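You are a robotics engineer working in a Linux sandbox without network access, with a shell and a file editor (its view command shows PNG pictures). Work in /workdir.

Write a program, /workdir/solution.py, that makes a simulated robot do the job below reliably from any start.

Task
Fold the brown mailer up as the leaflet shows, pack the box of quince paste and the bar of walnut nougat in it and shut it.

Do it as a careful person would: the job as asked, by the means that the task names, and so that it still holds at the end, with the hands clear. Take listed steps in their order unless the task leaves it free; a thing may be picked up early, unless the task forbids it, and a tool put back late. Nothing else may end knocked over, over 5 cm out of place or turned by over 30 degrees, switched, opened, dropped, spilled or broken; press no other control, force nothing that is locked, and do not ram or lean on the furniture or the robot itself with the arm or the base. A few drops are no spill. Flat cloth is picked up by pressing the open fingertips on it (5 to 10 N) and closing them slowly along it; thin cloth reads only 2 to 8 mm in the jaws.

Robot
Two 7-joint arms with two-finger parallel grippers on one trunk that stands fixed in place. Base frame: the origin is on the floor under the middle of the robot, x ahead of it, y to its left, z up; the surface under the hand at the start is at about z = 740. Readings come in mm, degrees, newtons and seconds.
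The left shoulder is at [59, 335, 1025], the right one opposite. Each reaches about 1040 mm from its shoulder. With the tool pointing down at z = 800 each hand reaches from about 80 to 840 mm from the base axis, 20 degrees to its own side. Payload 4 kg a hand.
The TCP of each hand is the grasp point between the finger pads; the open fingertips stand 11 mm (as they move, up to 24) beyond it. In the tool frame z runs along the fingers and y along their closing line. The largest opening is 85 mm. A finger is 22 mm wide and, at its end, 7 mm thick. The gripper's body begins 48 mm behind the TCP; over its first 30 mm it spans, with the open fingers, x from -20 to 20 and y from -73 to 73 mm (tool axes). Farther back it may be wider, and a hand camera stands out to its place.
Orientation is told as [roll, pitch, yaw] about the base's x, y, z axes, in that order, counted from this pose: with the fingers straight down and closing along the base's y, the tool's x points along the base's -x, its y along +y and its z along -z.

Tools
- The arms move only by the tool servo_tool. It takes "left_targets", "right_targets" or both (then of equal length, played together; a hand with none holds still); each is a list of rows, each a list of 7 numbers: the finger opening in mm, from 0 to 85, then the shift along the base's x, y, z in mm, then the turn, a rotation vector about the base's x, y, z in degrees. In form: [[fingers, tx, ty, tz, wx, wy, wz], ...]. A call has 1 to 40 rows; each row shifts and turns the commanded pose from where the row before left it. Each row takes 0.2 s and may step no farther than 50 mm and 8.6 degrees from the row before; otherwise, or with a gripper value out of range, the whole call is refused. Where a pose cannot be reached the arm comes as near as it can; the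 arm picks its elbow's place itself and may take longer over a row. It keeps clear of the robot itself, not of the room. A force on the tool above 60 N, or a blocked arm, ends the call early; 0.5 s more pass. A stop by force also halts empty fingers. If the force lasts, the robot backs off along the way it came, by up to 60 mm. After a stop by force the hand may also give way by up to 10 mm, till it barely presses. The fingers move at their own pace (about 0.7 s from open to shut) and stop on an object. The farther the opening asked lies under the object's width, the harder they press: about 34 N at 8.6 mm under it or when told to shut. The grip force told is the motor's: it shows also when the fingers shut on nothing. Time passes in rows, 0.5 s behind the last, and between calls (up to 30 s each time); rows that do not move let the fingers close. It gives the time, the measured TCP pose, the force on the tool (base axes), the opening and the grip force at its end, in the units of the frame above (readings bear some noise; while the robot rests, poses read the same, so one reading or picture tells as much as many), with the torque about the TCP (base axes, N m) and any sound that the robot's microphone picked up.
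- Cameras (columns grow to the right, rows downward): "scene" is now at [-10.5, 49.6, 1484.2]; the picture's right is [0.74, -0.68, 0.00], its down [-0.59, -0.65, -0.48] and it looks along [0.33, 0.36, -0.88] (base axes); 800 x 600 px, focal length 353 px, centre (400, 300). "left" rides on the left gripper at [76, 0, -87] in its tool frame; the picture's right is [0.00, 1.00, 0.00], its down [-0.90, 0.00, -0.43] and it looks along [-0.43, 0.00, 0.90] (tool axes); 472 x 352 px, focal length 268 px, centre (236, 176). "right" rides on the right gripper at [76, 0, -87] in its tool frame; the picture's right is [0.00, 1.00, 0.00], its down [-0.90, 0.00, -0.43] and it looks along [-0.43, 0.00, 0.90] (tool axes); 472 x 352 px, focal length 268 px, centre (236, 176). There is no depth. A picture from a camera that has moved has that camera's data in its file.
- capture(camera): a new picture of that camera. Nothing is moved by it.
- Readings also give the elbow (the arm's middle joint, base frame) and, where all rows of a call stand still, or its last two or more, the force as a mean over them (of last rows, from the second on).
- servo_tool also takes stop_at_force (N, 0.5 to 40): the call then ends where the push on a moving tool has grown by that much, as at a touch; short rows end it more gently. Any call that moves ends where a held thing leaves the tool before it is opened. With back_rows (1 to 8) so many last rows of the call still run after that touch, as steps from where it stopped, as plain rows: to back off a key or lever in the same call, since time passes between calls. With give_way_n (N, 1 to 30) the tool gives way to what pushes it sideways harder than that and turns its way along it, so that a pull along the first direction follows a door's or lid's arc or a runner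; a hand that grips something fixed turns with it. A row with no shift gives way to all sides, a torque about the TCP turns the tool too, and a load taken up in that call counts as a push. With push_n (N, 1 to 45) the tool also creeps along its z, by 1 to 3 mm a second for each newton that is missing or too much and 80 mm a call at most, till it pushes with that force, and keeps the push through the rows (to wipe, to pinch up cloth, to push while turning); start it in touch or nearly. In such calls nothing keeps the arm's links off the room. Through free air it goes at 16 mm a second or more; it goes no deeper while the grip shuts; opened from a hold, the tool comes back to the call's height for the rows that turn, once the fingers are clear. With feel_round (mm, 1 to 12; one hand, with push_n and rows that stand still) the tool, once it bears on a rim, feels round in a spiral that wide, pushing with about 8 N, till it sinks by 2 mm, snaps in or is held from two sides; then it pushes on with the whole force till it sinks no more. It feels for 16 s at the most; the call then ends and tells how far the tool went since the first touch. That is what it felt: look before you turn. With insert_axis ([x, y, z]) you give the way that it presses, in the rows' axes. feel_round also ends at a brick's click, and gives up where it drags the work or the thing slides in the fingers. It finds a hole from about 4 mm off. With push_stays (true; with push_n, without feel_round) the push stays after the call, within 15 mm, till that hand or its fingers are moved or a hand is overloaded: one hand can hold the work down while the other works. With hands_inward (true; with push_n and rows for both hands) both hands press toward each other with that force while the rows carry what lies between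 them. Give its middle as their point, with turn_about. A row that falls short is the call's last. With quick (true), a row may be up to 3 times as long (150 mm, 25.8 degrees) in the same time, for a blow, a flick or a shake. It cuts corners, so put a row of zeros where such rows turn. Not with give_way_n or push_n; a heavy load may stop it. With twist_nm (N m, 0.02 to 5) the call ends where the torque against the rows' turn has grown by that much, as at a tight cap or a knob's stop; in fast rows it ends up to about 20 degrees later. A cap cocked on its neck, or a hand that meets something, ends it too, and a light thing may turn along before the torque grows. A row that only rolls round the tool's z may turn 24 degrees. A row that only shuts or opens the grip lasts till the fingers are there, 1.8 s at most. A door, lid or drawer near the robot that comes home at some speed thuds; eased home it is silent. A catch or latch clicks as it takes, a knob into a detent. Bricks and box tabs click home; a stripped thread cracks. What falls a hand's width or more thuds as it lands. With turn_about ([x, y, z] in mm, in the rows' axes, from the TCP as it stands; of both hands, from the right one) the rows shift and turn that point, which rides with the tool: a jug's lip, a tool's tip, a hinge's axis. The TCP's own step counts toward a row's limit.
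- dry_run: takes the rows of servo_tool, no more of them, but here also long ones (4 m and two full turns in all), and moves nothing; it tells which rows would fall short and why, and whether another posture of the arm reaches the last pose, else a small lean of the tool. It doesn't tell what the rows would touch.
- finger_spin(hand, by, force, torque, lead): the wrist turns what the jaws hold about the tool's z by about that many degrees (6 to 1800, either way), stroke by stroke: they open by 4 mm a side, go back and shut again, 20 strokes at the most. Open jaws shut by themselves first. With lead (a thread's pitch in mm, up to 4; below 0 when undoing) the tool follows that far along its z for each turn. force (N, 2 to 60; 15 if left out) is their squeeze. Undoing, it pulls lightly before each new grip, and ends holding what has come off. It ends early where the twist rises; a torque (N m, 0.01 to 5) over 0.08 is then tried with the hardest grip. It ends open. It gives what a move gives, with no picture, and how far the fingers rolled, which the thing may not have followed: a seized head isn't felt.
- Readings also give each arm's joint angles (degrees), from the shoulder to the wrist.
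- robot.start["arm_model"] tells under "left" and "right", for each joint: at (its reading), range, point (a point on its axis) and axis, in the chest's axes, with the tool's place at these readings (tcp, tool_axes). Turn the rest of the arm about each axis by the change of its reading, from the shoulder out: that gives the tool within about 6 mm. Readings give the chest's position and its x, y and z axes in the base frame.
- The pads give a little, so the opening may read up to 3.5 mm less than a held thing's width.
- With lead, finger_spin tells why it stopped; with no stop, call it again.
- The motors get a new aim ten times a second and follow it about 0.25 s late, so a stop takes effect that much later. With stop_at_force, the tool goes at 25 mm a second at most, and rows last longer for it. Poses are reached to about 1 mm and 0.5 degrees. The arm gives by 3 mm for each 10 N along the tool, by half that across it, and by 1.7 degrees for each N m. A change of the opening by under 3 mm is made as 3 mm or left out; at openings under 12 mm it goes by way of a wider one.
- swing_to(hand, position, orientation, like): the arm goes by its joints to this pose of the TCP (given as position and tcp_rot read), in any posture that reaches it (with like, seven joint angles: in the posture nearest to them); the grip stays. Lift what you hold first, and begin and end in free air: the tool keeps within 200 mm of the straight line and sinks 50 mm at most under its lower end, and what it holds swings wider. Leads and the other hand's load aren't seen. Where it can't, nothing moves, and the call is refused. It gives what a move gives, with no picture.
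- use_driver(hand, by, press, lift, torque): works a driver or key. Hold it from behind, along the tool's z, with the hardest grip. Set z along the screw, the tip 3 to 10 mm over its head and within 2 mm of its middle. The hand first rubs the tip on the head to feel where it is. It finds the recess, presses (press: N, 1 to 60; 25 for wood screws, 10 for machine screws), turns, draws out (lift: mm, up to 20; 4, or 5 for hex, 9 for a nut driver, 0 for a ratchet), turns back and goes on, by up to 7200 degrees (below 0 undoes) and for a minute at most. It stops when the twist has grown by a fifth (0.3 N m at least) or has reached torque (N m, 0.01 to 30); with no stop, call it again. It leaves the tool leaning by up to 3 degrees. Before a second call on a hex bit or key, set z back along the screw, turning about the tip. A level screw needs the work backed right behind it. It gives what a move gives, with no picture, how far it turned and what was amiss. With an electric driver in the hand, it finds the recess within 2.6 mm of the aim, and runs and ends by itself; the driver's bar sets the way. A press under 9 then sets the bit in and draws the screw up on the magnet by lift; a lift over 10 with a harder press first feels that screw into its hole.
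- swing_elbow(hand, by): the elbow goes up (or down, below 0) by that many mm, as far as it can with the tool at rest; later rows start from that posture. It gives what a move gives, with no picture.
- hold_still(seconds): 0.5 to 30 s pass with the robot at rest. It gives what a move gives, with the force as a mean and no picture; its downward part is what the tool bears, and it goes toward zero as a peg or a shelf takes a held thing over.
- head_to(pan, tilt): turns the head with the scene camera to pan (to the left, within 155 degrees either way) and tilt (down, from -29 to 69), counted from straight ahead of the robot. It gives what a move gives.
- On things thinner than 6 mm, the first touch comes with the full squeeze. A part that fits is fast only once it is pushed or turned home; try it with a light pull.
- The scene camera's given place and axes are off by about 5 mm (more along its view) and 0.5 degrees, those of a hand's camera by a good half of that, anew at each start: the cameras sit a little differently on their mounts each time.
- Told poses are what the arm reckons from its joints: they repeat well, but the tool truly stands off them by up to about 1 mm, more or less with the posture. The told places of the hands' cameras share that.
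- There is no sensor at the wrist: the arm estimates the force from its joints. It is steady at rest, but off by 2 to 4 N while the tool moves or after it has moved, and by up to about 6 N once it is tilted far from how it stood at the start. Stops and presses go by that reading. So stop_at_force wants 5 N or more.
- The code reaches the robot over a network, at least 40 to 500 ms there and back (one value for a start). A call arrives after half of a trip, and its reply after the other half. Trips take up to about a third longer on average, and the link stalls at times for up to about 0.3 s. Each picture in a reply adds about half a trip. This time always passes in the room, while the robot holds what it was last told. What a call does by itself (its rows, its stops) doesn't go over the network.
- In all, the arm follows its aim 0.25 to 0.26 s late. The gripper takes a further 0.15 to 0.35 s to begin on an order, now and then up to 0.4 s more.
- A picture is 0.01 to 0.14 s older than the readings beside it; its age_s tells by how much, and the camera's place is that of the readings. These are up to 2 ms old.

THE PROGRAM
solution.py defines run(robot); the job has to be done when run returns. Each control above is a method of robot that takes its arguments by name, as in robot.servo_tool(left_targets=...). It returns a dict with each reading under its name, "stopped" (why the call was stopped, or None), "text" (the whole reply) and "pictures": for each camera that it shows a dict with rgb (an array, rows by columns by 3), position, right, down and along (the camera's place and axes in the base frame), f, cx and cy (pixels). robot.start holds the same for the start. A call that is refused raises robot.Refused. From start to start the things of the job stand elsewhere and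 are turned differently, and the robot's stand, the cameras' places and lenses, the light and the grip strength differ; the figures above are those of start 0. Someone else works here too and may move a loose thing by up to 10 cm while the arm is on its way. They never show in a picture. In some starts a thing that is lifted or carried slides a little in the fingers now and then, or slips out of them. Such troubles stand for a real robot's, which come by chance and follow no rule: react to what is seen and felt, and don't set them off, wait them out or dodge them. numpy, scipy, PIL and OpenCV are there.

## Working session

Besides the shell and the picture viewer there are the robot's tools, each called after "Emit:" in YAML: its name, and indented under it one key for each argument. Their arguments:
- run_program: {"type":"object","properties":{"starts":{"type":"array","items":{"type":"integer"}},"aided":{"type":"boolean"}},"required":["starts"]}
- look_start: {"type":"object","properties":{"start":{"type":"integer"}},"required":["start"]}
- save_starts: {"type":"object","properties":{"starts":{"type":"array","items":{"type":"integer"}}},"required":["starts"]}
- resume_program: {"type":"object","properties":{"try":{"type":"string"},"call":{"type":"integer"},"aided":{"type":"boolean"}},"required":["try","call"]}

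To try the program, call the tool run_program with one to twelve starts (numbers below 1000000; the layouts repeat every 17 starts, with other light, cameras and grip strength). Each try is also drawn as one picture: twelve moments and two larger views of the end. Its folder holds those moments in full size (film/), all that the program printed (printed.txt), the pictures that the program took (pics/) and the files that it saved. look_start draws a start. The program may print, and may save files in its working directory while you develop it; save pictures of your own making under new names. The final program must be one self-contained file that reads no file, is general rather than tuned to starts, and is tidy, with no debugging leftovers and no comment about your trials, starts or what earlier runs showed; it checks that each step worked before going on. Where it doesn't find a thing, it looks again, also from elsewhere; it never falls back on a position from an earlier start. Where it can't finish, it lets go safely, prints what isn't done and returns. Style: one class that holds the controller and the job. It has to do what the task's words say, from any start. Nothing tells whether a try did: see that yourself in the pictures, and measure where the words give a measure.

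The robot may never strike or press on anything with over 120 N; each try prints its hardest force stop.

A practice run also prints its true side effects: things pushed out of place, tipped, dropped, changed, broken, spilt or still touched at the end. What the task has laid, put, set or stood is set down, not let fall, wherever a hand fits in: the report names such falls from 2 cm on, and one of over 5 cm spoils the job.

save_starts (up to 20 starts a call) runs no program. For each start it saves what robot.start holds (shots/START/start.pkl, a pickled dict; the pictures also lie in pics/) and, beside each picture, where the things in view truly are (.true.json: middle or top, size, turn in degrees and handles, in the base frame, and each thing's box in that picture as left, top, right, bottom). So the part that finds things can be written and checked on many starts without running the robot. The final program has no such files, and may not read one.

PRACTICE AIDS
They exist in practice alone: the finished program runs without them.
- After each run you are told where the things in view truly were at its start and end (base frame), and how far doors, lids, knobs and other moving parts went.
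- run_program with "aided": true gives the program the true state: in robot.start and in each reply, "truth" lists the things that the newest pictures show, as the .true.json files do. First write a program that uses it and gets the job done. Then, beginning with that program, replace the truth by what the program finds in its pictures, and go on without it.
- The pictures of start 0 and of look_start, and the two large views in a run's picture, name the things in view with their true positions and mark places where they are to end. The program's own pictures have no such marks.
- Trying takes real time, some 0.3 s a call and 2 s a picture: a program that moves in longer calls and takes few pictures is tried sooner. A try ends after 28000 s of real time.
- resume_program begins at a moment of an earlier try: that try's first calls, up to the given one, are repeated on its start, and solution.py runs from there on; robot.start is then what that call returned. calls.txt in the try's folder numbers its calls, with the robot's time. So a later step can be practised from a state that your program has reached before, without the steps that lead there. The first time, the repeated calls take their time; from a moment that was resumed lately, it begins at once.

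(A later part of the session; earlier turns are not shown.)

Emit:
run_program:
  starts: [10,11,12,13]
  aided: true

```text
start 10: the program ran to its end; ended at 1179 s after 449 calls; force stops 0; side effects: none; picture: runs/101_start10/film.png
truly, at the start (base frame, mm): brown mailer middle [439.0, 613.0, 741.0], turned -85.0 degrees; box of quince paste middle [382.0, 183.0, 753.0], turned 46.0 degrees; brown mailer inside top [443.0, 614.0, 743.0], turned -85.0 degrees; bar of walnut nougat middle [458.0, 281.0, 753.0], turned 57.0 degrees; brown mailer right front ear middle [361.0, 492.0, 741.0], turned to -0.0 degrees (shut 90.0, open 0.0); brown mailer right outer wall middle [449.0, 488.0, 741.0], turned to -0.0 degrees (shut 90.0, open 0.0); brown mailer right wall top middle [452.0, 452.0, 741.0], turned to 0.0 degrees (shut 90.0, open 0.0); brown mailer right inner wall middle [455.0, 417.0, 741.0], turned to 0.0 degrees (shut 90.0, open 0.0); brown mailer front wall middle [351.0, 606.0, 741.0], turned to 0.0 degrees (shut 90.0, open 0.0); brown mailer right back ear middle [536.0, 505.0, 741.0], turned to 0.0 degrees (shut 90.0, open 0.0); brown mailer back wall middle [528.0, 620.0, 741.0], turned to -0.0 degrees (shut 90.0, open 0.0); brown mailer left front ear middle [343.0, 721.0, 741.0], turned to -0.0 degrees (shut 90.0, open 0.0); walnut sweets tray middle [424.0, 237.0, 746.0], turned -38.0 degrees; brown mailer right lid wing middle [624.0, 521.0, 741.0], turned to 0.0 degrees (shut 90.0, open 0.0); brown mailer left outer wall middle [429.0, 739.0, 741.0], turned to -0.0 degrees (shut 90.0, open 0.0); brown mailer lid middle [615.0, 627.0, 741.0], turned to -0.0 degrees (shut 90.0, open 0.0)
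truly, at the end (base frame, mm): walnut sweets tray middle [423.0, 237.0, 746.0], turned -38.0 degrees; brown mailer right wall top middle [497.0, 448.0, 807.0], turned to 87.0 degrees (shut 90.0, open 0.0); brown mailer right outer wall middle [497.0, 445.0, 774.0], turned to 89.6 degrees (shut 90.0, open 0.0); brown mailer right lid wing middle [498.0, 456.0, 782.0], turned to 90.0 degrees (shut 90.0, open 0.0); brown mailer lid middle [498.0, 538.0, 806.0], turned to 90.0 degrees (shut 90.0, open 0.0); brown mailer front wall middle [440.0, 538.0, 774.0], turned to 89.4 degrees (shut 90.0, open 0.0); brown mailer back wall middle [553.0, 538.0, 774.0], turned to 90.8 degrees (shut 90.0, open 0.0)
truly, parts that move: brown mailer right front ear turns from 90 (shut) to 0 (open) degrees: -0 at the start, -34.9 to 156.9 on the way, 89.5 at the end; brown mailer right outer wall turns from 90 (shut) to 0 (open) degrees: -0 at the start, -0 to 98.2 on the way, 89.6 at the end; brown mailer right wall top turns from 90 (shut) to 0 (open) degrees: 0 at the start, 0 to 92.7 on the way, 87 at the end; brown mailer right inner wall turns from 90 (shut) to 0 (open) degrees: 0 at the start, 0 to 126.1 on the way, 92.4 at the end; brown mailer front wall turns from 90 (shut) to 0 (open) degrees: 0 at the start, 0 to 149.6 on the way, 89.4 at the end; brown mailer right back ear turns from 90 (shut) to 0 (open) degrees: 0 at the start, -14.6 to 152.5 on the way, 89.5 at the end; brown mailer back wall turns from 90 (shut) to 0 (open) degrees: -0 at the start, -0 to 142.5 on the way, 90.8 at the end; brown mailer left front ear turns from 90 (shut) to 0 (open) degrees: -0 at the start, -34.9 to 159.7 on the way, 89.5 at the end
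[11] spots | d(-3,-1,1) (250.0,-22.0,403.0,241.0,0.0)
[56] calibrated | d(0.1,0.2,0.2) (-1.8,-4.4,2.3,-0.5,0.1,-0.3)
The mailer is folded up, packed and shut.

start 11: the program ran to its end; ended at 1458 s after 500 calls; force stops 0; side effects: none; picture: runs/101_start11/film.png
truly, at the start (base frame, mm): brown mailer middle [404.0, 635.0, 741.0], turned -120.0 degrees; box of quince paste middle [386.0, 152.0, 753.0], turned 49.0 degrees; brown mailer inside top [408.0, 633.0, 743.0], turned -120.0 degrees; bar of walnut nougat middle [457.0, 253.0, 753.0], turned 60.0 degrees; brown mailer right back ear middle [422.0, 491.0, 741.0], turned to 0.0 degrees (shut 90.0, open 0.0); brown mailer right outer wall middle [341.0, 526.0, 741.0], turned to -0.0 degrees (shut 90.0, open 0.0); brown mailer right wall top middle [322.0, 495.0, 741.0], turned to 0.0 degrees (shut 90.0, open 0.0); brown mailer back wall middle [481.0, 590.0, 741.0], turned to -0.0 degrees (shut 90.0, open 0.0); brown mailer right inner wall middle [305.0, 465.0, 741.0], turned to 0.0 degrees (shut 90.0, open 0.0); brown mailer right lid wing middle [503.0, 454.0, 741.0], turned to 0.0 degrees (shut 90.0, open 0.0); brown mailer right front ear middle [271.0, 580.0, 741.0], turned to -0.0 degrees (shut 90.0, open 0.0); brown mailer lid middle [557.0, 545.0, 741.0], turned to -0.0 degrees (shut 90.0, open 0.0); brown mailer front wall middle [328.0, 679.0, 741.0], turned to 0.0 degrees (shut 90.0, open 0.0); brown mailer left back ear middle [538.0, 690.0, 741.0], turned to 0.0 degrees (shut 90.0, open 0.0); brown mailer left outer wall middle [468.0, 743.0, 741.0], turned to -0.0 degrees (shut 90.0, open 0.0); brown mailer tuck flap middle [629.0, 503.0, 741.0], turned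 to -0.0 degrees (shut 90.0, open 0.0)
truly, at the end (base frame, mm): walnut sweets tray middle [422.0, 209.0, 746.0], turned -36.0 degrees; brown mailer right wall top middle [498.0, 421.0, 807.0], turned to 88.5 degrees (shut 90.0, open 0.0); brown mailer right outer wall middle [498.0, 418.0, 774.0], turned to 89.6 degrees (shut 90.0, open 0.0); brown mailer right lid wing middle [499.0, 430.0, 781.0], turned to 92.5 degrees (shut 90.0, open 0.0); brown mailer lid middle [497.0, 511.0, 805.0], turned to 90.4 degrees (shut 90.0, open 0.0); brown mailer front wall middle [440.0, 510.0, 774.0], turned to 89.4 degrees (shut 90.0, open 0.0); brown mailer back wall middle [553.0, 512.0, 774.0], turned to 90.9 degrees (shut 90.0, open 0.0)
truly, parts that move: brown mailer right back ear turns from 90 (shut) to 0 (open) degrees: 0 at the start, -18.2 to 149.3 on the way, 89.5 at the end; brown mailer right outer wall turns from 90 (shut) to 0 (open) degrees: -0 at the start, -0 to 98.4 on the way, 89.6 at the end; brown mailer right wall top turns from 90 (shut) to 0 (open) degrees: 0 at the start, 0 to 93.4 on the way, 88.5 at the end; brown mailer back wall turns from 90 (shut) to 0 (open) degrees: -0 at the start, -0 to 143.9 on the way, 90.9 at the end; brown mailer right inner wall turns from 90 (shut) to 0 (open) degrees: 0 at the start, 0 to 122.5 on the way, 90.8 at the end; brown mailer right lid wing turns from 90 (shut) to 0 (open) degrees: 0 at the start, -0.5 to 172 on the way, 92.5 at the end; brown mailer right front ear turns from 90 (shut) to 0 (open) degrees: -0 at the start, -36.7 to 163 on the way, 89.5 at the end; brown mailer lid turns from 90 (shut) to 0 (open) degrees: -0 at the start, -53.6 to 91.5 on the way, 90.4 at the end
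[11] spots | d(3,1,0) (250.0,-70.0,403.0,245.0,0.0)
[47] calibrated | d(0.2,-0.9,-0.2) (-0.9,-1.4,-4.2,-0.1,0.3,0.0)
The mailer is folded up, packed and shut.

start 12: the program ran to its end; ended at 1189 s after 454 calls; force stops 0; side effects: none; picture: runs/101_start12/film.png
truly, at the start (base frame, mm): brown mailer middle [456.0, 630.0, 741.0], turned -111.0 degrees; box of quince paste middle [409.0, 326.0, 753.0], turned -108.0 degrees; brown mailer inside top [460.0, 628.0, 743.0], turned -111.0 degrees; bar of walnut nougat middle [384.0, 205.0, 753.0], turned -97.0 degrees; brown mailer right outer wall middle [412.0, 512.0, 741.0], turned to -0.0 degrees (shut 90.0, open 0.0); brown mailer right back ear middle [498.0, 491.0, 741.0], turned to 0.0 degrees (shut 90.0, open 0.0); brown mailer back wall middle [540.0, 598.0, 741.0], turned to -0.0 degrees (shut 90.0, open 0.0); brown mailer right wall top middle [399.0, 478.0, 741.0], turned to 0.0 degrees (shut 90.0, open 0.0); brown mailer right front ear middle [334.0, 553.0, 741.0], turned to -0.0 degrees (shut 90.0, open 0.0); brown mailer front wall middle [373.0, 661.0, 741.0], turned to 0.0 degrees (shut 90.0, open 0.0); brown mailer right inner wall middle [387.0, 445.0, 741.0], turned to 0.0 degrees (shut 90.0, open 0.0); brown mailer right lid wing middle [584.0, 468.0, 741.0], turned to 0.0 degrees (shut 90.0, open 0.0); brown mailer lid middle [621.0, 567.0, 741.0], turned to -0.0 degrees (shut 90.0, open 0.0); walnut sweets tray middle [396.0, 260.0, 746.0], turned 168.0 degrees; brown mailer left outer wall middle [501.0, 747.0, 741.0], turned to -0.0 degrees (shut 90.0, open 0.0); brown mailer left back ear middle [579.0, 706.0, 741.0], turned to 0.0 degrees (shut 90.0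, open 0.0)
truly, at the end (base frame, mm): walnut sweets tray middle [396.0, 256.0, 746.0], turned 168.0 degrees; brown mailer right wall top middle [513.0, 463.0, 807.0], turned to 88.8 degrees (shut 90.0, open 0.0); brown mailer right outer wall middle [512.0, 460.0, 774.0], turned to 89.6 degrees (shut 90.0, open 0.0); brown mailer right lid wing middle [514.0, 472.0, 781.0], turned to 90.2 degrees (shut 90.0, open 0.0); brown mailer lid middle [516.0, 554.0, 805.0], turned to 90.2 degrees (shut 90.0, open 0.0); brown mailer front wall middle [459.0, 556.0, 774.0], turned to 89.4 degrees (shut 90.0, open 0.0)
truly, parts that move: brown mailer right outer wall turns from 90 (shut) to 0 (open) degrees: -0 at the start, -0 to 98.9 on the way, 89.6 at the end; brown mailer right back ear turns from 90 (shut) to 0 (open) degrees: 0 at the start, -17.4 to 151.6 on the way, 89.5 at the end; brown mailer back wall turns from 90 (shut) to 0 (open) degrees: -0 at the start, -0 to 143.6 on the way, 90.9 at the end; brown mailer right wall top turns from 90 (shut) to 0 (open) degrees: 0 at the start, 0 to 94.9 on the way, 88.8 at the end; brown mailer right front ear turns from 90 (shut) to 0 (open) degrees: -0 at the start, -40 to 160.1 on the way, 89.5 at the end; brown mailer front wall turns from 90 (shut) to 0 (open) degrees: 0 at the start, 0 to 151 on the way, 89.4 at the end; brown mailer right inner wall turns from 90 (shut) to 0 (open) degrees: 0 at the start, 0 to 121.5 on the way, 90.6 at the end; brown mailer right lid wing turns from 90 (shut) to 0 (open) degrees: 0 at the start, -0.4 to 172 on the way, 90.2 at the end
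[10] spots | d(-1,-1,-0) (246.0,-18.0,399.0,245.0,0.0)
[57] calibrated | d(0.3,-0.5,0.6) (-0.2,-3.2,1.7,-0.5,-0.0,-0.1)
[67] slipped | d(2,-0,1) 
The mailer is folded up, packed and shut.

start 13: the program ran to its end; ended at 1516 s after 479 calls; force stops 0; side effects: none; picture: runs/101_start13/film.png
truly, at the start (base frame, mm): brown mailer middle [523.0, 585.0, 741.0], turned -138.0 degrees; box of quince paste middle [536.0, 168.0, 753.0], turned 133.0 degrees; brown mailer inside top [526.0, 582.0, 743.0], turned -138.0 degrees; bar of walnut nougat middle [443.0, 250.0, 753.0], turned 144.0 degrees; brown mailer front wall middle [464.0, 651.0, 741.0], turned to 0.0 degrees (shut 90.0, open 0.0); brown mailer right outer wall middle [429.0, 501.0, 741.0], turned to -0.0 degrees (shut 90.0, open 0.0); brown mailer right front ear middle [379.0, 574.0, 741.0], turned to -0.0 degrees (shut 90.0, open 0.0); brown mailer back wall middle [583.0, 519.0, 741.0], turned to -0.0 degrees (shut 90.0, open 0.0); brown mailer right wall top middle [403.0, 477.0, 741.0], turned to 0.0 degrees (shut 90.0, open 0.0); brown mailer right back ear middle [496.0, 443.0, 741.0], turned to 0.0 degrees (shut 90.0, open 0.0); brown mailer left outer wall middle [617.0, 669.0, 741.0], turned to -0.0 degrees (shut 90.0, open 0.0); brown mailer right inner wall middle [376.0, 454.0, 741.0], turned to 0.0 degrees (shut 90.0, open 0.0); brown mailer left front ear middle [550.0, 727.0, 741.0], turned to -0.0 degrees (shut 90.0, open 0.0); brown mailer left back ear middle [667.0, 597.0, 741.0], turned to 0.0 degrees (shut 90.0, open 0.0); brown mailer lid middle [641.0, 454.0, 741.0], turned to -0.0 degrees (shut 90.0, open 0.0); brown mailer left wall top middle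 [644.0, 693.0, 741.0], turned to 0.0 degrees (shut 90.0, open 0.0)
truly, at the end (base frame, mm): walnut sweets tray middle [487.0, 212.0, 746.0], turned 48.0 degrees; brown mailer right wall top middle [493.0, 418.0, 807.0], turned to 85.1 degrees (shut 90.0, open 0.0); brown mailer right outer wall middle [493.0, 415.0, 774.0], turned to 89.6 degrees (shut 90.0, open 0.0); brown mailer right lid wing middle [494.0, 426.0, 781.0], turned to 89.2 degrees (shut 90.0, open 0.0); brown mailer lid middle [492.0, 508.0, 805.0], turned to 90.3 degrees (shut 90.0, open 0.0); brown mailer back wall middle [547.0, 509.0, 774.0], turned to 90.8 degrees (shut 90.0, open 0.0); brown mailer front wall middle [434.0, 507.0, 774.0], turned to 89.4 degrees (shut 90.0, open 0.0); brown mailer left wall top middle [489.0, 598.0, 806.0], turned to 91.1 degrees (shut 90.0, open 0.0)
truly, parts that move: brown mailer front wall turns from 90 (shut) to 0 (open) degrees: 0 at the start, 0 to 149.7 on the way, 89.4 at the end; brown mailer right outer wall turns from 90 (shut) to 0 (open) degrees: -0 at the start, -0 to 97.5 on the way, 89.6 at the end; brown mailer right front ear turns from 90 (shut) to 0 (open) degrees: -0 at the start, -35.4 to 163 on the way, 89.5 at the end; brown mailer back wall turns from 90 (shut) to 0 (open) degrees: -0 at the start, -0 to 147.2 on the way, 90.8 at the end; brown mailer right wall top turns from 90 (shut) to 0 (open) degrees: 0 at the start, -0.1 to 90.3 on the way, 85.1 at the end; brown mailer right back ear turns from 90 (shut) to 0 (open) degrees: 0 at the start, -26.9 to 150.9 on the way, 89.5 at the end; brown mailer left outer wall turns from 90 (shut) to 0 (open) degrees: -0 at the start, -0 to 90.4 on the way, 89.6 at the end; brown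 mailer right inner wall turns from 90 (shut) to 0 (open) degrees: 0 at the start, 0 to 122.7 on the way, 94.3 at the end
[12] spots | d(0,1,0) (302.0,-70.0,455.0,245.0,0.0)
[74] calibrated | d(0.1,0.7,0.5) (-0.8,-3.4,0.1,-0.3,0.1,-0.0)
The mailer is folded up, packed and shut.
```

```bash
cd /workdir && cat mkfinal && ./mkfinal && wc solution.py && sed -n 1,420p solution.py
```

```text
#!/bin/bash
cd /workdir; python - <<'P'
import re,glob
s=''.join(open(f).read() for f in sorted(glob.glob('src/p[0-9].py')))
s=s.replace("    def note(self, *a): pass\n\n","")
s=re.sub(r"^ *self\.note\(.*\n","",s,flags=re.M).replace("robot.start.get('arm_model')","robot.start['arm_model']")
open('solution.py','w').write(s.rstrip()+'\n')
P
python -m py_compile solution.py; wc -l solution.py; awk 'length>100{print FNR": long"}' solution.py
1413 solution.py
 1413  7903 67696 solution.py
"""Folds the mailer, packs the quince paste and the nougat in it, and shuts it.

Lengths are in mm, angles in degrees, forces in N. The mailer's frame has its origin on the
table under the middle of the mailer's floor, with X toward the lid and Y to the left.
A "place" is (x, y, heading) of a thing on the table, in the base frame.
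"""
from contextlib import suppress
from itertools import product

import cv2
import numpy as np
from scipy.optimize import least_squares
from scipy.spatial.transform import Rotation

LEFT, RIGHT = 'left', 'right'
SIGN = {LEFT: 1, RIGHT: -1}
OTHER = {LEFT: RIGHT, RIGHT: LEFT}
TABLE = 740.0
DOWN = np.diag([-1.0, 1.0, -1.0])
ARM_REACH = 716  # from shoulder to wrist, with a little to spare
WRIST_TO_TCP = 310
ARM_STIFFNESS = 2.5  # N per mm at the most, pressing down
YAW_ALONG = {LEFT: -360, RIGHT: 0}  # jaws close along Y, camera toward the robot
YAW_ACROSS = {LEFT: -270, RIGHT: -90}  # jaws close along X, camera toward the other hand
ELBOW = {LEFT: 45, RIGHT: 15}  # how far it is swivelled outward
ELBOW_OUT = {LEFT: (-35, 55, -45, 90, 40, 55, 0), RIGHT: (35, 45, -30, 80, 25, 60, 0)}

# Entries of a hand's pose vector, see pose().
YAW, GAP, GRIP = 3, 6, 9

TRAY, QUINCE, NOUGAT = 'tray', 'box of quince paste', 'bar of walnut nougat'
SIZE = {TRAY: (240, 140, 12), QUINCE: (75, 50, 19), NOUGAT: (100, 32, 18)}
TRAY_FLOOR = 4
# How a sweet is taken: its size between the jaws, their opening, the hand's yaw against the
# sweet's length, and how far the sweet's middle lies from the jaws.
GRASP = {QUINCE: (75, 85, -270, 0), NOUGAT: (32, 52, -180, -18)}
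# Where it is set down in the box, with the yaw and the lean that keep the hand off the walls.
BERTH = {QUINCE: ((27, 8), -360, (-8, 0)), NOUGAT: ((-22, -22), -270, (15, 0))}
CARD = 3
LID_HINGE = np.array([57.6, 66.4])  # X and height, once the walls are up
LID_LENGTH = 109.7
OPEN_LID = {'lid': range(-45, 0, 8)}  # the angles at which it may come to rest
WORK_AREA = (450, 170)  # on the table, within easy reach of both hands
FARTHEST_BLANK = 410  # beyond this x the left arm is too stretched to lift the lid's edge
FARTHEST_TRAY = 792
CLEAR = 270  # fingertips this high pass over the standing lid
CARD_TINT = 0.06  # how much yellower than the table the card looks, see tint()

PLAN_STEP = 4  # a grid over the table, for searching and for finding room
PLAN = np.dstack(np.meshgrid(np.arange(40, 1240, PLAN_STEP), np.arange(-800, 1280, PLAN_STEP)))


def vec(*values):
    return np.array(values, float)


def unit(angle):
    return vec(np.cos(np.radians(angle)), np.sin(np.radians(angle)))


def bearing(direction):
    return np.degrees(np.arctan2(direction[1], direction[0]))


def wrap(angle, period=360):
    return (angle + period / 2) % period - period / 2


def turn(*rotation_vector):
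    return Rotation.from_rotvec(rotation_vector, degrees=True).as_matrix()


def chain(lengths, bends):
    """End of a row of hinged panels, seen along the hinges."""
    return sum(length * unit(angle) for length, angle in zip(lengths, np.cumsum(bends)))


def on_table(place, points):
    """Base-frame coordinates of points given in the frame of a place."""
    return np.asarray(points, float) @ turn(0, 0, place[2]).T + (place[0], place[1], TABLE)


def pose(point, yaw, lean=(0, 0), gap=0, offset=(0, 0), grip=None):
    """A hand's pose as a vector that can be interpolated.

    point lies level with the fingertips, offset (tool x, y) from their middle. lean is the
    way and the angle by which the wrist leans. gap is the opening that the fingers will
    have, grip the opening that is asked for.
    """
    return vec(*point, yaw, *lean, gap, *offset, gap if grip is None else grip)


RIGHT_PARK = pose((330, -480, TABLE + 310), -70)
LEFT_PARK = pose((450, 600, TABLE + 340), -90)


def raised(q, height):
    return q + np.eye(len(q))[2] * height


def jaws(q, gap, grip=None):
    q = q.copy()
    q[GAP], q[GRIP] = gap, gap if grip is None else grip
    return q


def tip_in_tool(q):
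    """The pose's point in the tool frame: the fingertips advance as they close."""
    return vec(q[7], q[8], np.sqrt(57 ** 2 - (q[GAP] / 2 - 5.5) ** 2) - 32.6)


def tool_frame(q):
    axes = turn(-q[5], q[4], 0) @ turn(0, 0, q[YAW]) @ DOWN
    return q[:3] - axes @ tip_in_tool(q), axes


def lean_and_yaw(rotation):
    """Splits a rotation of the upright hand into a yaw and a following lean."""
    wrist = rotation[:, 2]
    lean = unit(bearing(wrist)) * np.degrees(np.arccos(np.clip(wrist[2], -1, 1)))
    return lean, bearing((turn(lean[1], -lean[0], 0) @ rotation)[:, 0])


def rectangle(x0, x1, y0, y1):
    return [(x0, y0), (x1, y0), (x1, y1), (x0, y1)]


def prism(outline, bottom, top):
    return np.array([(x, y, z) for x, y in outline for z in (bottom, top)], float)


def block(name, place, floor=0):
    length, width, height = SIZE[name]
    outline = rectangle(-length / 2, length / 2, -width / 2, width / 2)
    return on_table(place, prism(outline, floor, floor + height))


def on_lid(lid, along, tuck=0, down=0, out=0):
    """(X, height) of a point along the lid, down the tuck flap and out from their face."""
    return LID_HINGE + chain((along, down, out), (90 + lid, tuck, -90))


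def flat_blank():
    """The flaps of the blank: name -> (parent, point of the hinge, way out, outline)."""
    tuck = [(231.3, 78), (270, 78), (284, 72), (290, 58)]
    ear = [(59, 90), (119, 90), (119, 108), (112, 130), (100, 142), (59, 142)]
    wing = [(124, 82), (132, 101), (148, 119), (168, 133), (186, 139), (203, 135), (212, 120),
            (222, 82)]
    flaps = {
        'front wall': ('floor', (-56.5, 0), 180, rectangle(-121, -56.5, -90, 90)),
        'back wall': ('floor', (56.6, 0), 0, rectangle(56.6, 121.6, -90, 90)),
        'lid': ('back wall', (121.6, 0), 0, rectangle(121.6, 231.3, -82, 82)),
        'tuck flap': ('lid', (231.3, 0), 0, tuck + [(x, -y) for x, y in tuck]),
    }
    for side, sign in SIGN.items():
        for name, parent, hinge, outline in (
                ('front ear', 'front wall', 90, [(-x, y) for x, y in ear]),
                ('back ear', 'back wall', 90, ear),
                ('lid wing', 'lid', 82, wing),
                ('outer wall', 'floor', 93.2, rectangle(-57, 57, 93.2, 158.3)),
                ('wall top', f'{side} outer wall', 158.3, rectangle(-57, 57, 158.3, 165.2)),
                ('inner wall', f'{side} wall top', 165.2, rectangle(-54, 54, 165.2, 228))):
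            flaps[f'{side} {name}'] = (parent, (0, sign * hinge), sign * 90,
                                       [(x, sign * y) for x, y in outline])
    return flaps


FLAPS = flat_blank()
BOX_INSIDE = prism(rectangle(-55, 55, -85, 85), CARD, 45)


def mailer_panels(place, bends):
    """Corner points of every panel, with the hinges bent as given."""
    moves = {'floor': (np.eye(3), np.zeros(3))}
    panels = [prism(rectangle(-56.5, 56.6, -93.2, 93.2), 0, CARD)]
    for name, (parent, hinge, way, outline) in FLAPS.items():
        rotation, shift = moves[parent]
        bend, pivot = turn(*unit(way - 90) * bends[name], 0), vec(*hinge, CARD / 2)
        moves[name] = rotation @ bend, shift + rotation @ (pivot - bend @ pivot)
        panels.append(prism(outline, 0, CARD) @ moves[name][0].T + moves[name][1])
    return [on_table(place, panel) for panel in panels]


def smooth(image, sigma):
    return cv2.GaussianBlur(image.astype(np.float32), (0, 0), sigma)


def grown(mask, pixels):
    """A mask widened by so many pixels, or narrowed where that is below 0."""
    disc = cv2.getStructuringElement(cv2.MORPH_ELLIPSE, (2 * abs(pixels) + 1,) * 2)
    return (cv2.dilate if pixels > 0 else cv2.erode)(mask.astype(np.uint8), disc) > 0


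def framed(mask, frame):
    """Those patches of a mask that the other mask borders for a good part."""
    count, patches = cv2.connectedComponents(mask.astype(np.uint8))
    beside = cv2.dilate(patches.astype(np.float32), np.ones((7, 7))).astype(int)[~mask]
    return mask & (np.bincount(beside, frame[~mask] - 0.25, count) > 0)[patches]


def painted(size, point_sets):
    """The union of the convex hulls of sets of (column, row) points, with soft edges."""
    canvas = np.zeros((2 * size[0], 2 * size[1]), np.uint8)
    for points in point_sets:
        hull = cv2.convexHull(np.round(np.clip(2 * points + 0.5, -9e3, 9e3) * 16).astype(np.int32))
        cv2.fillConvexPoly(canvas, hull, 255, shift=4)
    return cv2.resize(canvas, size[::-1], interpolation=cv2.INTER_AREA).astype(np.float32) / 255


def plan_mask(bodies):
    """What the bodies cover on the plan of the table."""
    return painted(PLAN.shape[:2], [(body[:, :2] - PLAN[0, 0]) / PLAN_STEP for body in bodies])


class MailerJob:
    """The controller of both arms, their cameras, and the job."""

    def __init__(self, robot):
        self.robot = robot
        self.reading = robot.start
        self.arm_model = robot.start['arm_model']
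        self.clicked = False
        self.carrying = False
        self.aim = {hand: pose((0, 0, 0), 0, gap=85) for hand in SIGN}
        for hand in SIGN:
            self.sync(hand)
        self.camera_error = np.zeros(6)
        self.place = np.zeros(3)
        self.bends = dict.fromkeys(FLAPS, 0.0)
        self.things = {}
        self.tray_home = None

    # ------------------------------------------------------------------ arms

    def call(self, control, **arguments):
        reply = getattr(self.robot, control)(**arguments)
        self.reading = {**self.reading, **reply}
        self.clicked |= any(line.startswith('heard') and 'click' in line
                            for line in reply['text'].splitlines())
        return reply

    def gap(self, hand):
        return self.reading[hand + '_finger_gap']

    def force(self, hand):
        return vec(*self.reading[hand + '_force'])

    def measured(self, hand):
        """Where the hand is, in the terms of the pose that it was last sent to."""
        q = self.aim[hand].copy()
        rotation = Rotation.from_euler('xyz', self.reading[hand + '_tcp_rot'],
                                       degrees=True).as_matrix()
        q[4:6], yaw = lean_and_yaw(rotation)
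        q[YAW] += wrap(yaw - q[YAW])
        q[:3] = self.reading[hand + '_position'] + rotation @ DOWN @ tip_in_tool(q)
        return q

    def sync(self, hand):
        self.aim[hand] = self.measured(hand)

    def rows(self, hand, poses, mm, degrees, jaw):
        """Servo rows through the poses. With jaw, the opening changes along the way."""
        rows, start = [], self.aim[hand]
        for end in poses:
            frames = [tool_frame(q) for q in np.linspace(start, end, 5)]
            count = abs(end[GRIP] - start[GRIP]) / jaw if jaw else 1
            for (p0, axes0), (p1, axes1) in zip(frames, frames[1:]):
                angle = np.degrees(Rotation.from_matrix(axes1 @ axes0.T).magnitude())
                count = max(count, 1, 4 * np.linalg.norm(p1 - p0) / mm, 4 * angle / degrees)
            steps = np.linspace(start, end, int(np.ceil(count - 1e-6)) + 1)
            for q0, q1 in zip(steps, steps[1:]):
                (p0, axes0), (p1, axes1) = tool_frame(q0), tool_frame(q1)
                spin = Rotation.from_matrix(axes1 @ axes0.T).as_rotvec(degrees=True)
                opening = np.clip((q1 if jaw else end)[GRIP], 0, 85)
                rows.append(vec(opening, *(p1 - p0), *spin).tolist())
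            start = end
        return rows

    def move(self, hand, *poses, mm=42, degrees=8, jaw=0, **options):
        """Moves a hand through the poses. With stop_at_force, tells whether it was free to."""
        rows = self.rows(hand, poses, mm, degrees, jaw)
        for first in range(0, len(rows), 40):
            reply = self.call('servo_tool', **{hand + '_targets': rows[first:first + 40]},
                              **options)
            if reply['stopped']:
                break
        self.aim[hand] = poses[-1].copy()
        if reply['stopped'] or 'out of reach' in reply['text'] or 'push_n' in options:
            self.sync(hand)
        if not reply['stopped']:
            if np.linalg.norm(self.aim[hand][:3] - poses[-1][:3]) > 25:
                raise RuntimeError(f'the {hand} hand did not end at {poses[-1][:3].round()}')
            return True
        self.sync(OTHER[hand])
        if 'left the tool' in reply['stopped'] and not self.carrying:
            nearest = np.argmin([np.linalg.norm(q[:3] - self.aim[hand][:3]) for q in poses])
            return self.move(hand, *poses[nearest:], mm=mm, degrees=degrees, jaw=jaw, **options)
        if 'stop_at_force' not in options:
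            raise RuntimeError(reply['stopped'])
        return False

    def set_jaws(self, hand, gap, grip=None):
        q = jaws(self.aim[hand], gap, grip)
        self.move(hand, q, q, q)

    def press(self, hand, force):
        """Presses along the tool, and keeps the push until this hand moves again."""
        self.move(hand, *[self.aim[hand]] * 5, push_n=force, push_stays=True)

    def rise(self, hand, height):
        """Straight up, to at least this height over the table or as far as the arm reaches."""
        self.sync(hand)
        q = self.aim[hand]
        self.move(hand, raised(q, max(0, min(TABLE + height - q[2], self.headroom(hand, q)))))
        self.sync(hand)

    def shoulder(self, hand):
        return self.arm_points(hand, self.reading[hand + '_joint angles'])[0][1]

    def headroom(self, hand, q):
        """How much higher than this pose the arm reaches; below 0 if it does not reach it."""
        position, axes = tool_frame(q)
        wrist = position - WRIST_TO_TCP * axes[:, 2] - self.shoulder(hand)
        spare = ARM_REACH ** 2 - wrist[:2] @ wrist[:2]
        return np.sqrt(spare) - wrist[2] if spare > 0 else -1

    def travel(self, hand, q, clear=CLEAR, elbow=None):
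        """Goes to a pose: first up, then across at a height that clears things, then down.

        For a wide turn, or to set the elbow, the arm goes across by its joints.
        """
        self.sync(hand)
        now = self.aim[hand]
        top = max(now[2], q[2], TABLE + clear)
        up, over = (raised(end, np.clip(self.headroom(hand, end), 0, top - end[2]))
                    for end in (now, q))
        if elbow is None and abs(q[YAW] - now[YAW]) < 60:
            self.move(hand, up, over, q)
            return
        if up[2] > now[2] + 10:
            self.move(hand, up)
        self.swing(hand, over, ELBOW[hand] if elbow is None else elbow)
        self.move(hand, over, q)

    def park_right(self):
        """Takes the right hand out to its own side."""
        if self.aim[RIGHT][1] > RIGHT_PARK[1] + 10:
            self.rise(RIGHT, 130)
            self.move(RIGHT, self.aim[RIGHT] - np.eye(10)[1] * 150)
            self.travel(RIGHT, RIGHT_PARK, 0)

    def let_go(self, hand, gap):
        """Eases off a push, opens the jaws if they hold something, and lifts the hand."""
        self.sync(hand)
        for _ in range(3):
            if self.force(hand)[2] > 6:
                self.move(hand, raised(self.aim[hand], self.force(hand)[2] / ARM_STIFFNESS))
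        if 1 < self.gap(hand) < gap:
            self.set_jaws(hand, gap)
        self.rise(hand, 150)

    def withdraw(self):
        """Takes both hands off the work, whatever they were doing."""
        if self.carrying:
            self.set_down()
        for hand in SIGN:
            self.let_go(hand, 60)
        self.rise(LEFT, CLEAR)
        self.park_right()

    def arm_points(self, hand, joints):
        """Points on the joints' axes and the TCP, and the tool's axes, in the base frame."""
        model = self.arm_model[hand]
        rotation, shift, points = np.eye(3), np.zeros(3), []
        for angle, at, point, axis in zip(joints, model['at'], model['point'], model['axis']):
            points.append(rotation @ point + shift)
            step = turn(*vec(*axis) * (angle - at))
            rotation, shift = rotation @ step, shift + rotation @ (point - step @ point)
        points.append(rotation @ model['tcp'] + shift)
        chest = np.transpose(self.reading['chest axes'])
        return (points @ chest.T + self.reading['chest position'],
                chest @ rotation @ np.transpose(model['tool_axes']))

    def posture(self, hand, q, elbow):
        """Joint angles for a pose, with the elbow swivelled outward by the given angle."""
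        position, axes = tool_frame(q)

        def miss(joints):
            points, tool = self.arm_points(hand, joints)
            reach, upper_arm = points[5] - points[1], points[3] - points[1]
            out = np.cross((0, 0, 1), reach)
            top = np.cross(reach, out) / np.linalg.norm(reach)
            swivel = SIGN[hand] * bearing((upper_arm @ top, upper_arm @ out))
            twist = Rotation.from_matrix(tool @ axes.T).as_rotvec(degrees=True)
            return np.r_[points[7] - position, 5 * twist, (swivel - elbow) / 2]

        seeds = [vec(*ELBOW_OUT[hand][:6], roll) for roll in range(-180, 180, 45)]
        seed = min(seeds, key=lambda joints: abs(miss(joints)[3:6]).sum())
        bounds = (-170, 0, -170, 2, -170, 0, -360), (170, 126, 170, 145, 170, 117, 360)
        return wrap(least_squares(miss, seed, bounds=bounds).x)

    def swing(self, hand, q, elbow):
        """Goes to a pose in free air by the joints, if the robot finds a way for that."""
        position, axes = tool_frame(q)
        orientation = Rotation.from_matrix(axes @ DOWN).as_euler('xyz', degrees=True)
        with suppress(self.robot.Refused):
            self.call('swing_to', hand=hand, position=position.tolist(),
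                      orientation=orientation.tolist(), like=self.posture(hand, q, elbow).tolist())
            self.aim[hand] = jaws(q, self.aim[hand][GAP])
            self.sync(hand)

    def at(self, point, yaw, lean=(0, 0), gap=0, offset=(0, 0), grip=None, place=None):
        """A pose given in the mailer's frame, or in that of another place."""
        place = self.place if place is None else place
        lean = turn(0, 0, place[2])[:2, :2] @ lean
        return pose(on_table(place, point), yaw + place[2], lean, gap, offset, grip)

    def tilted(self, point, yaw, tilt, side, gap=0, offset=(0, 0), grip=None):
        """Like at(), with the wrist leant by side toward +Y and then by tilt toward -X."""
        lean, twist = lean_and_yaw(turn(0, -tilt, 0) @ turn(-side, 0, 0))
```

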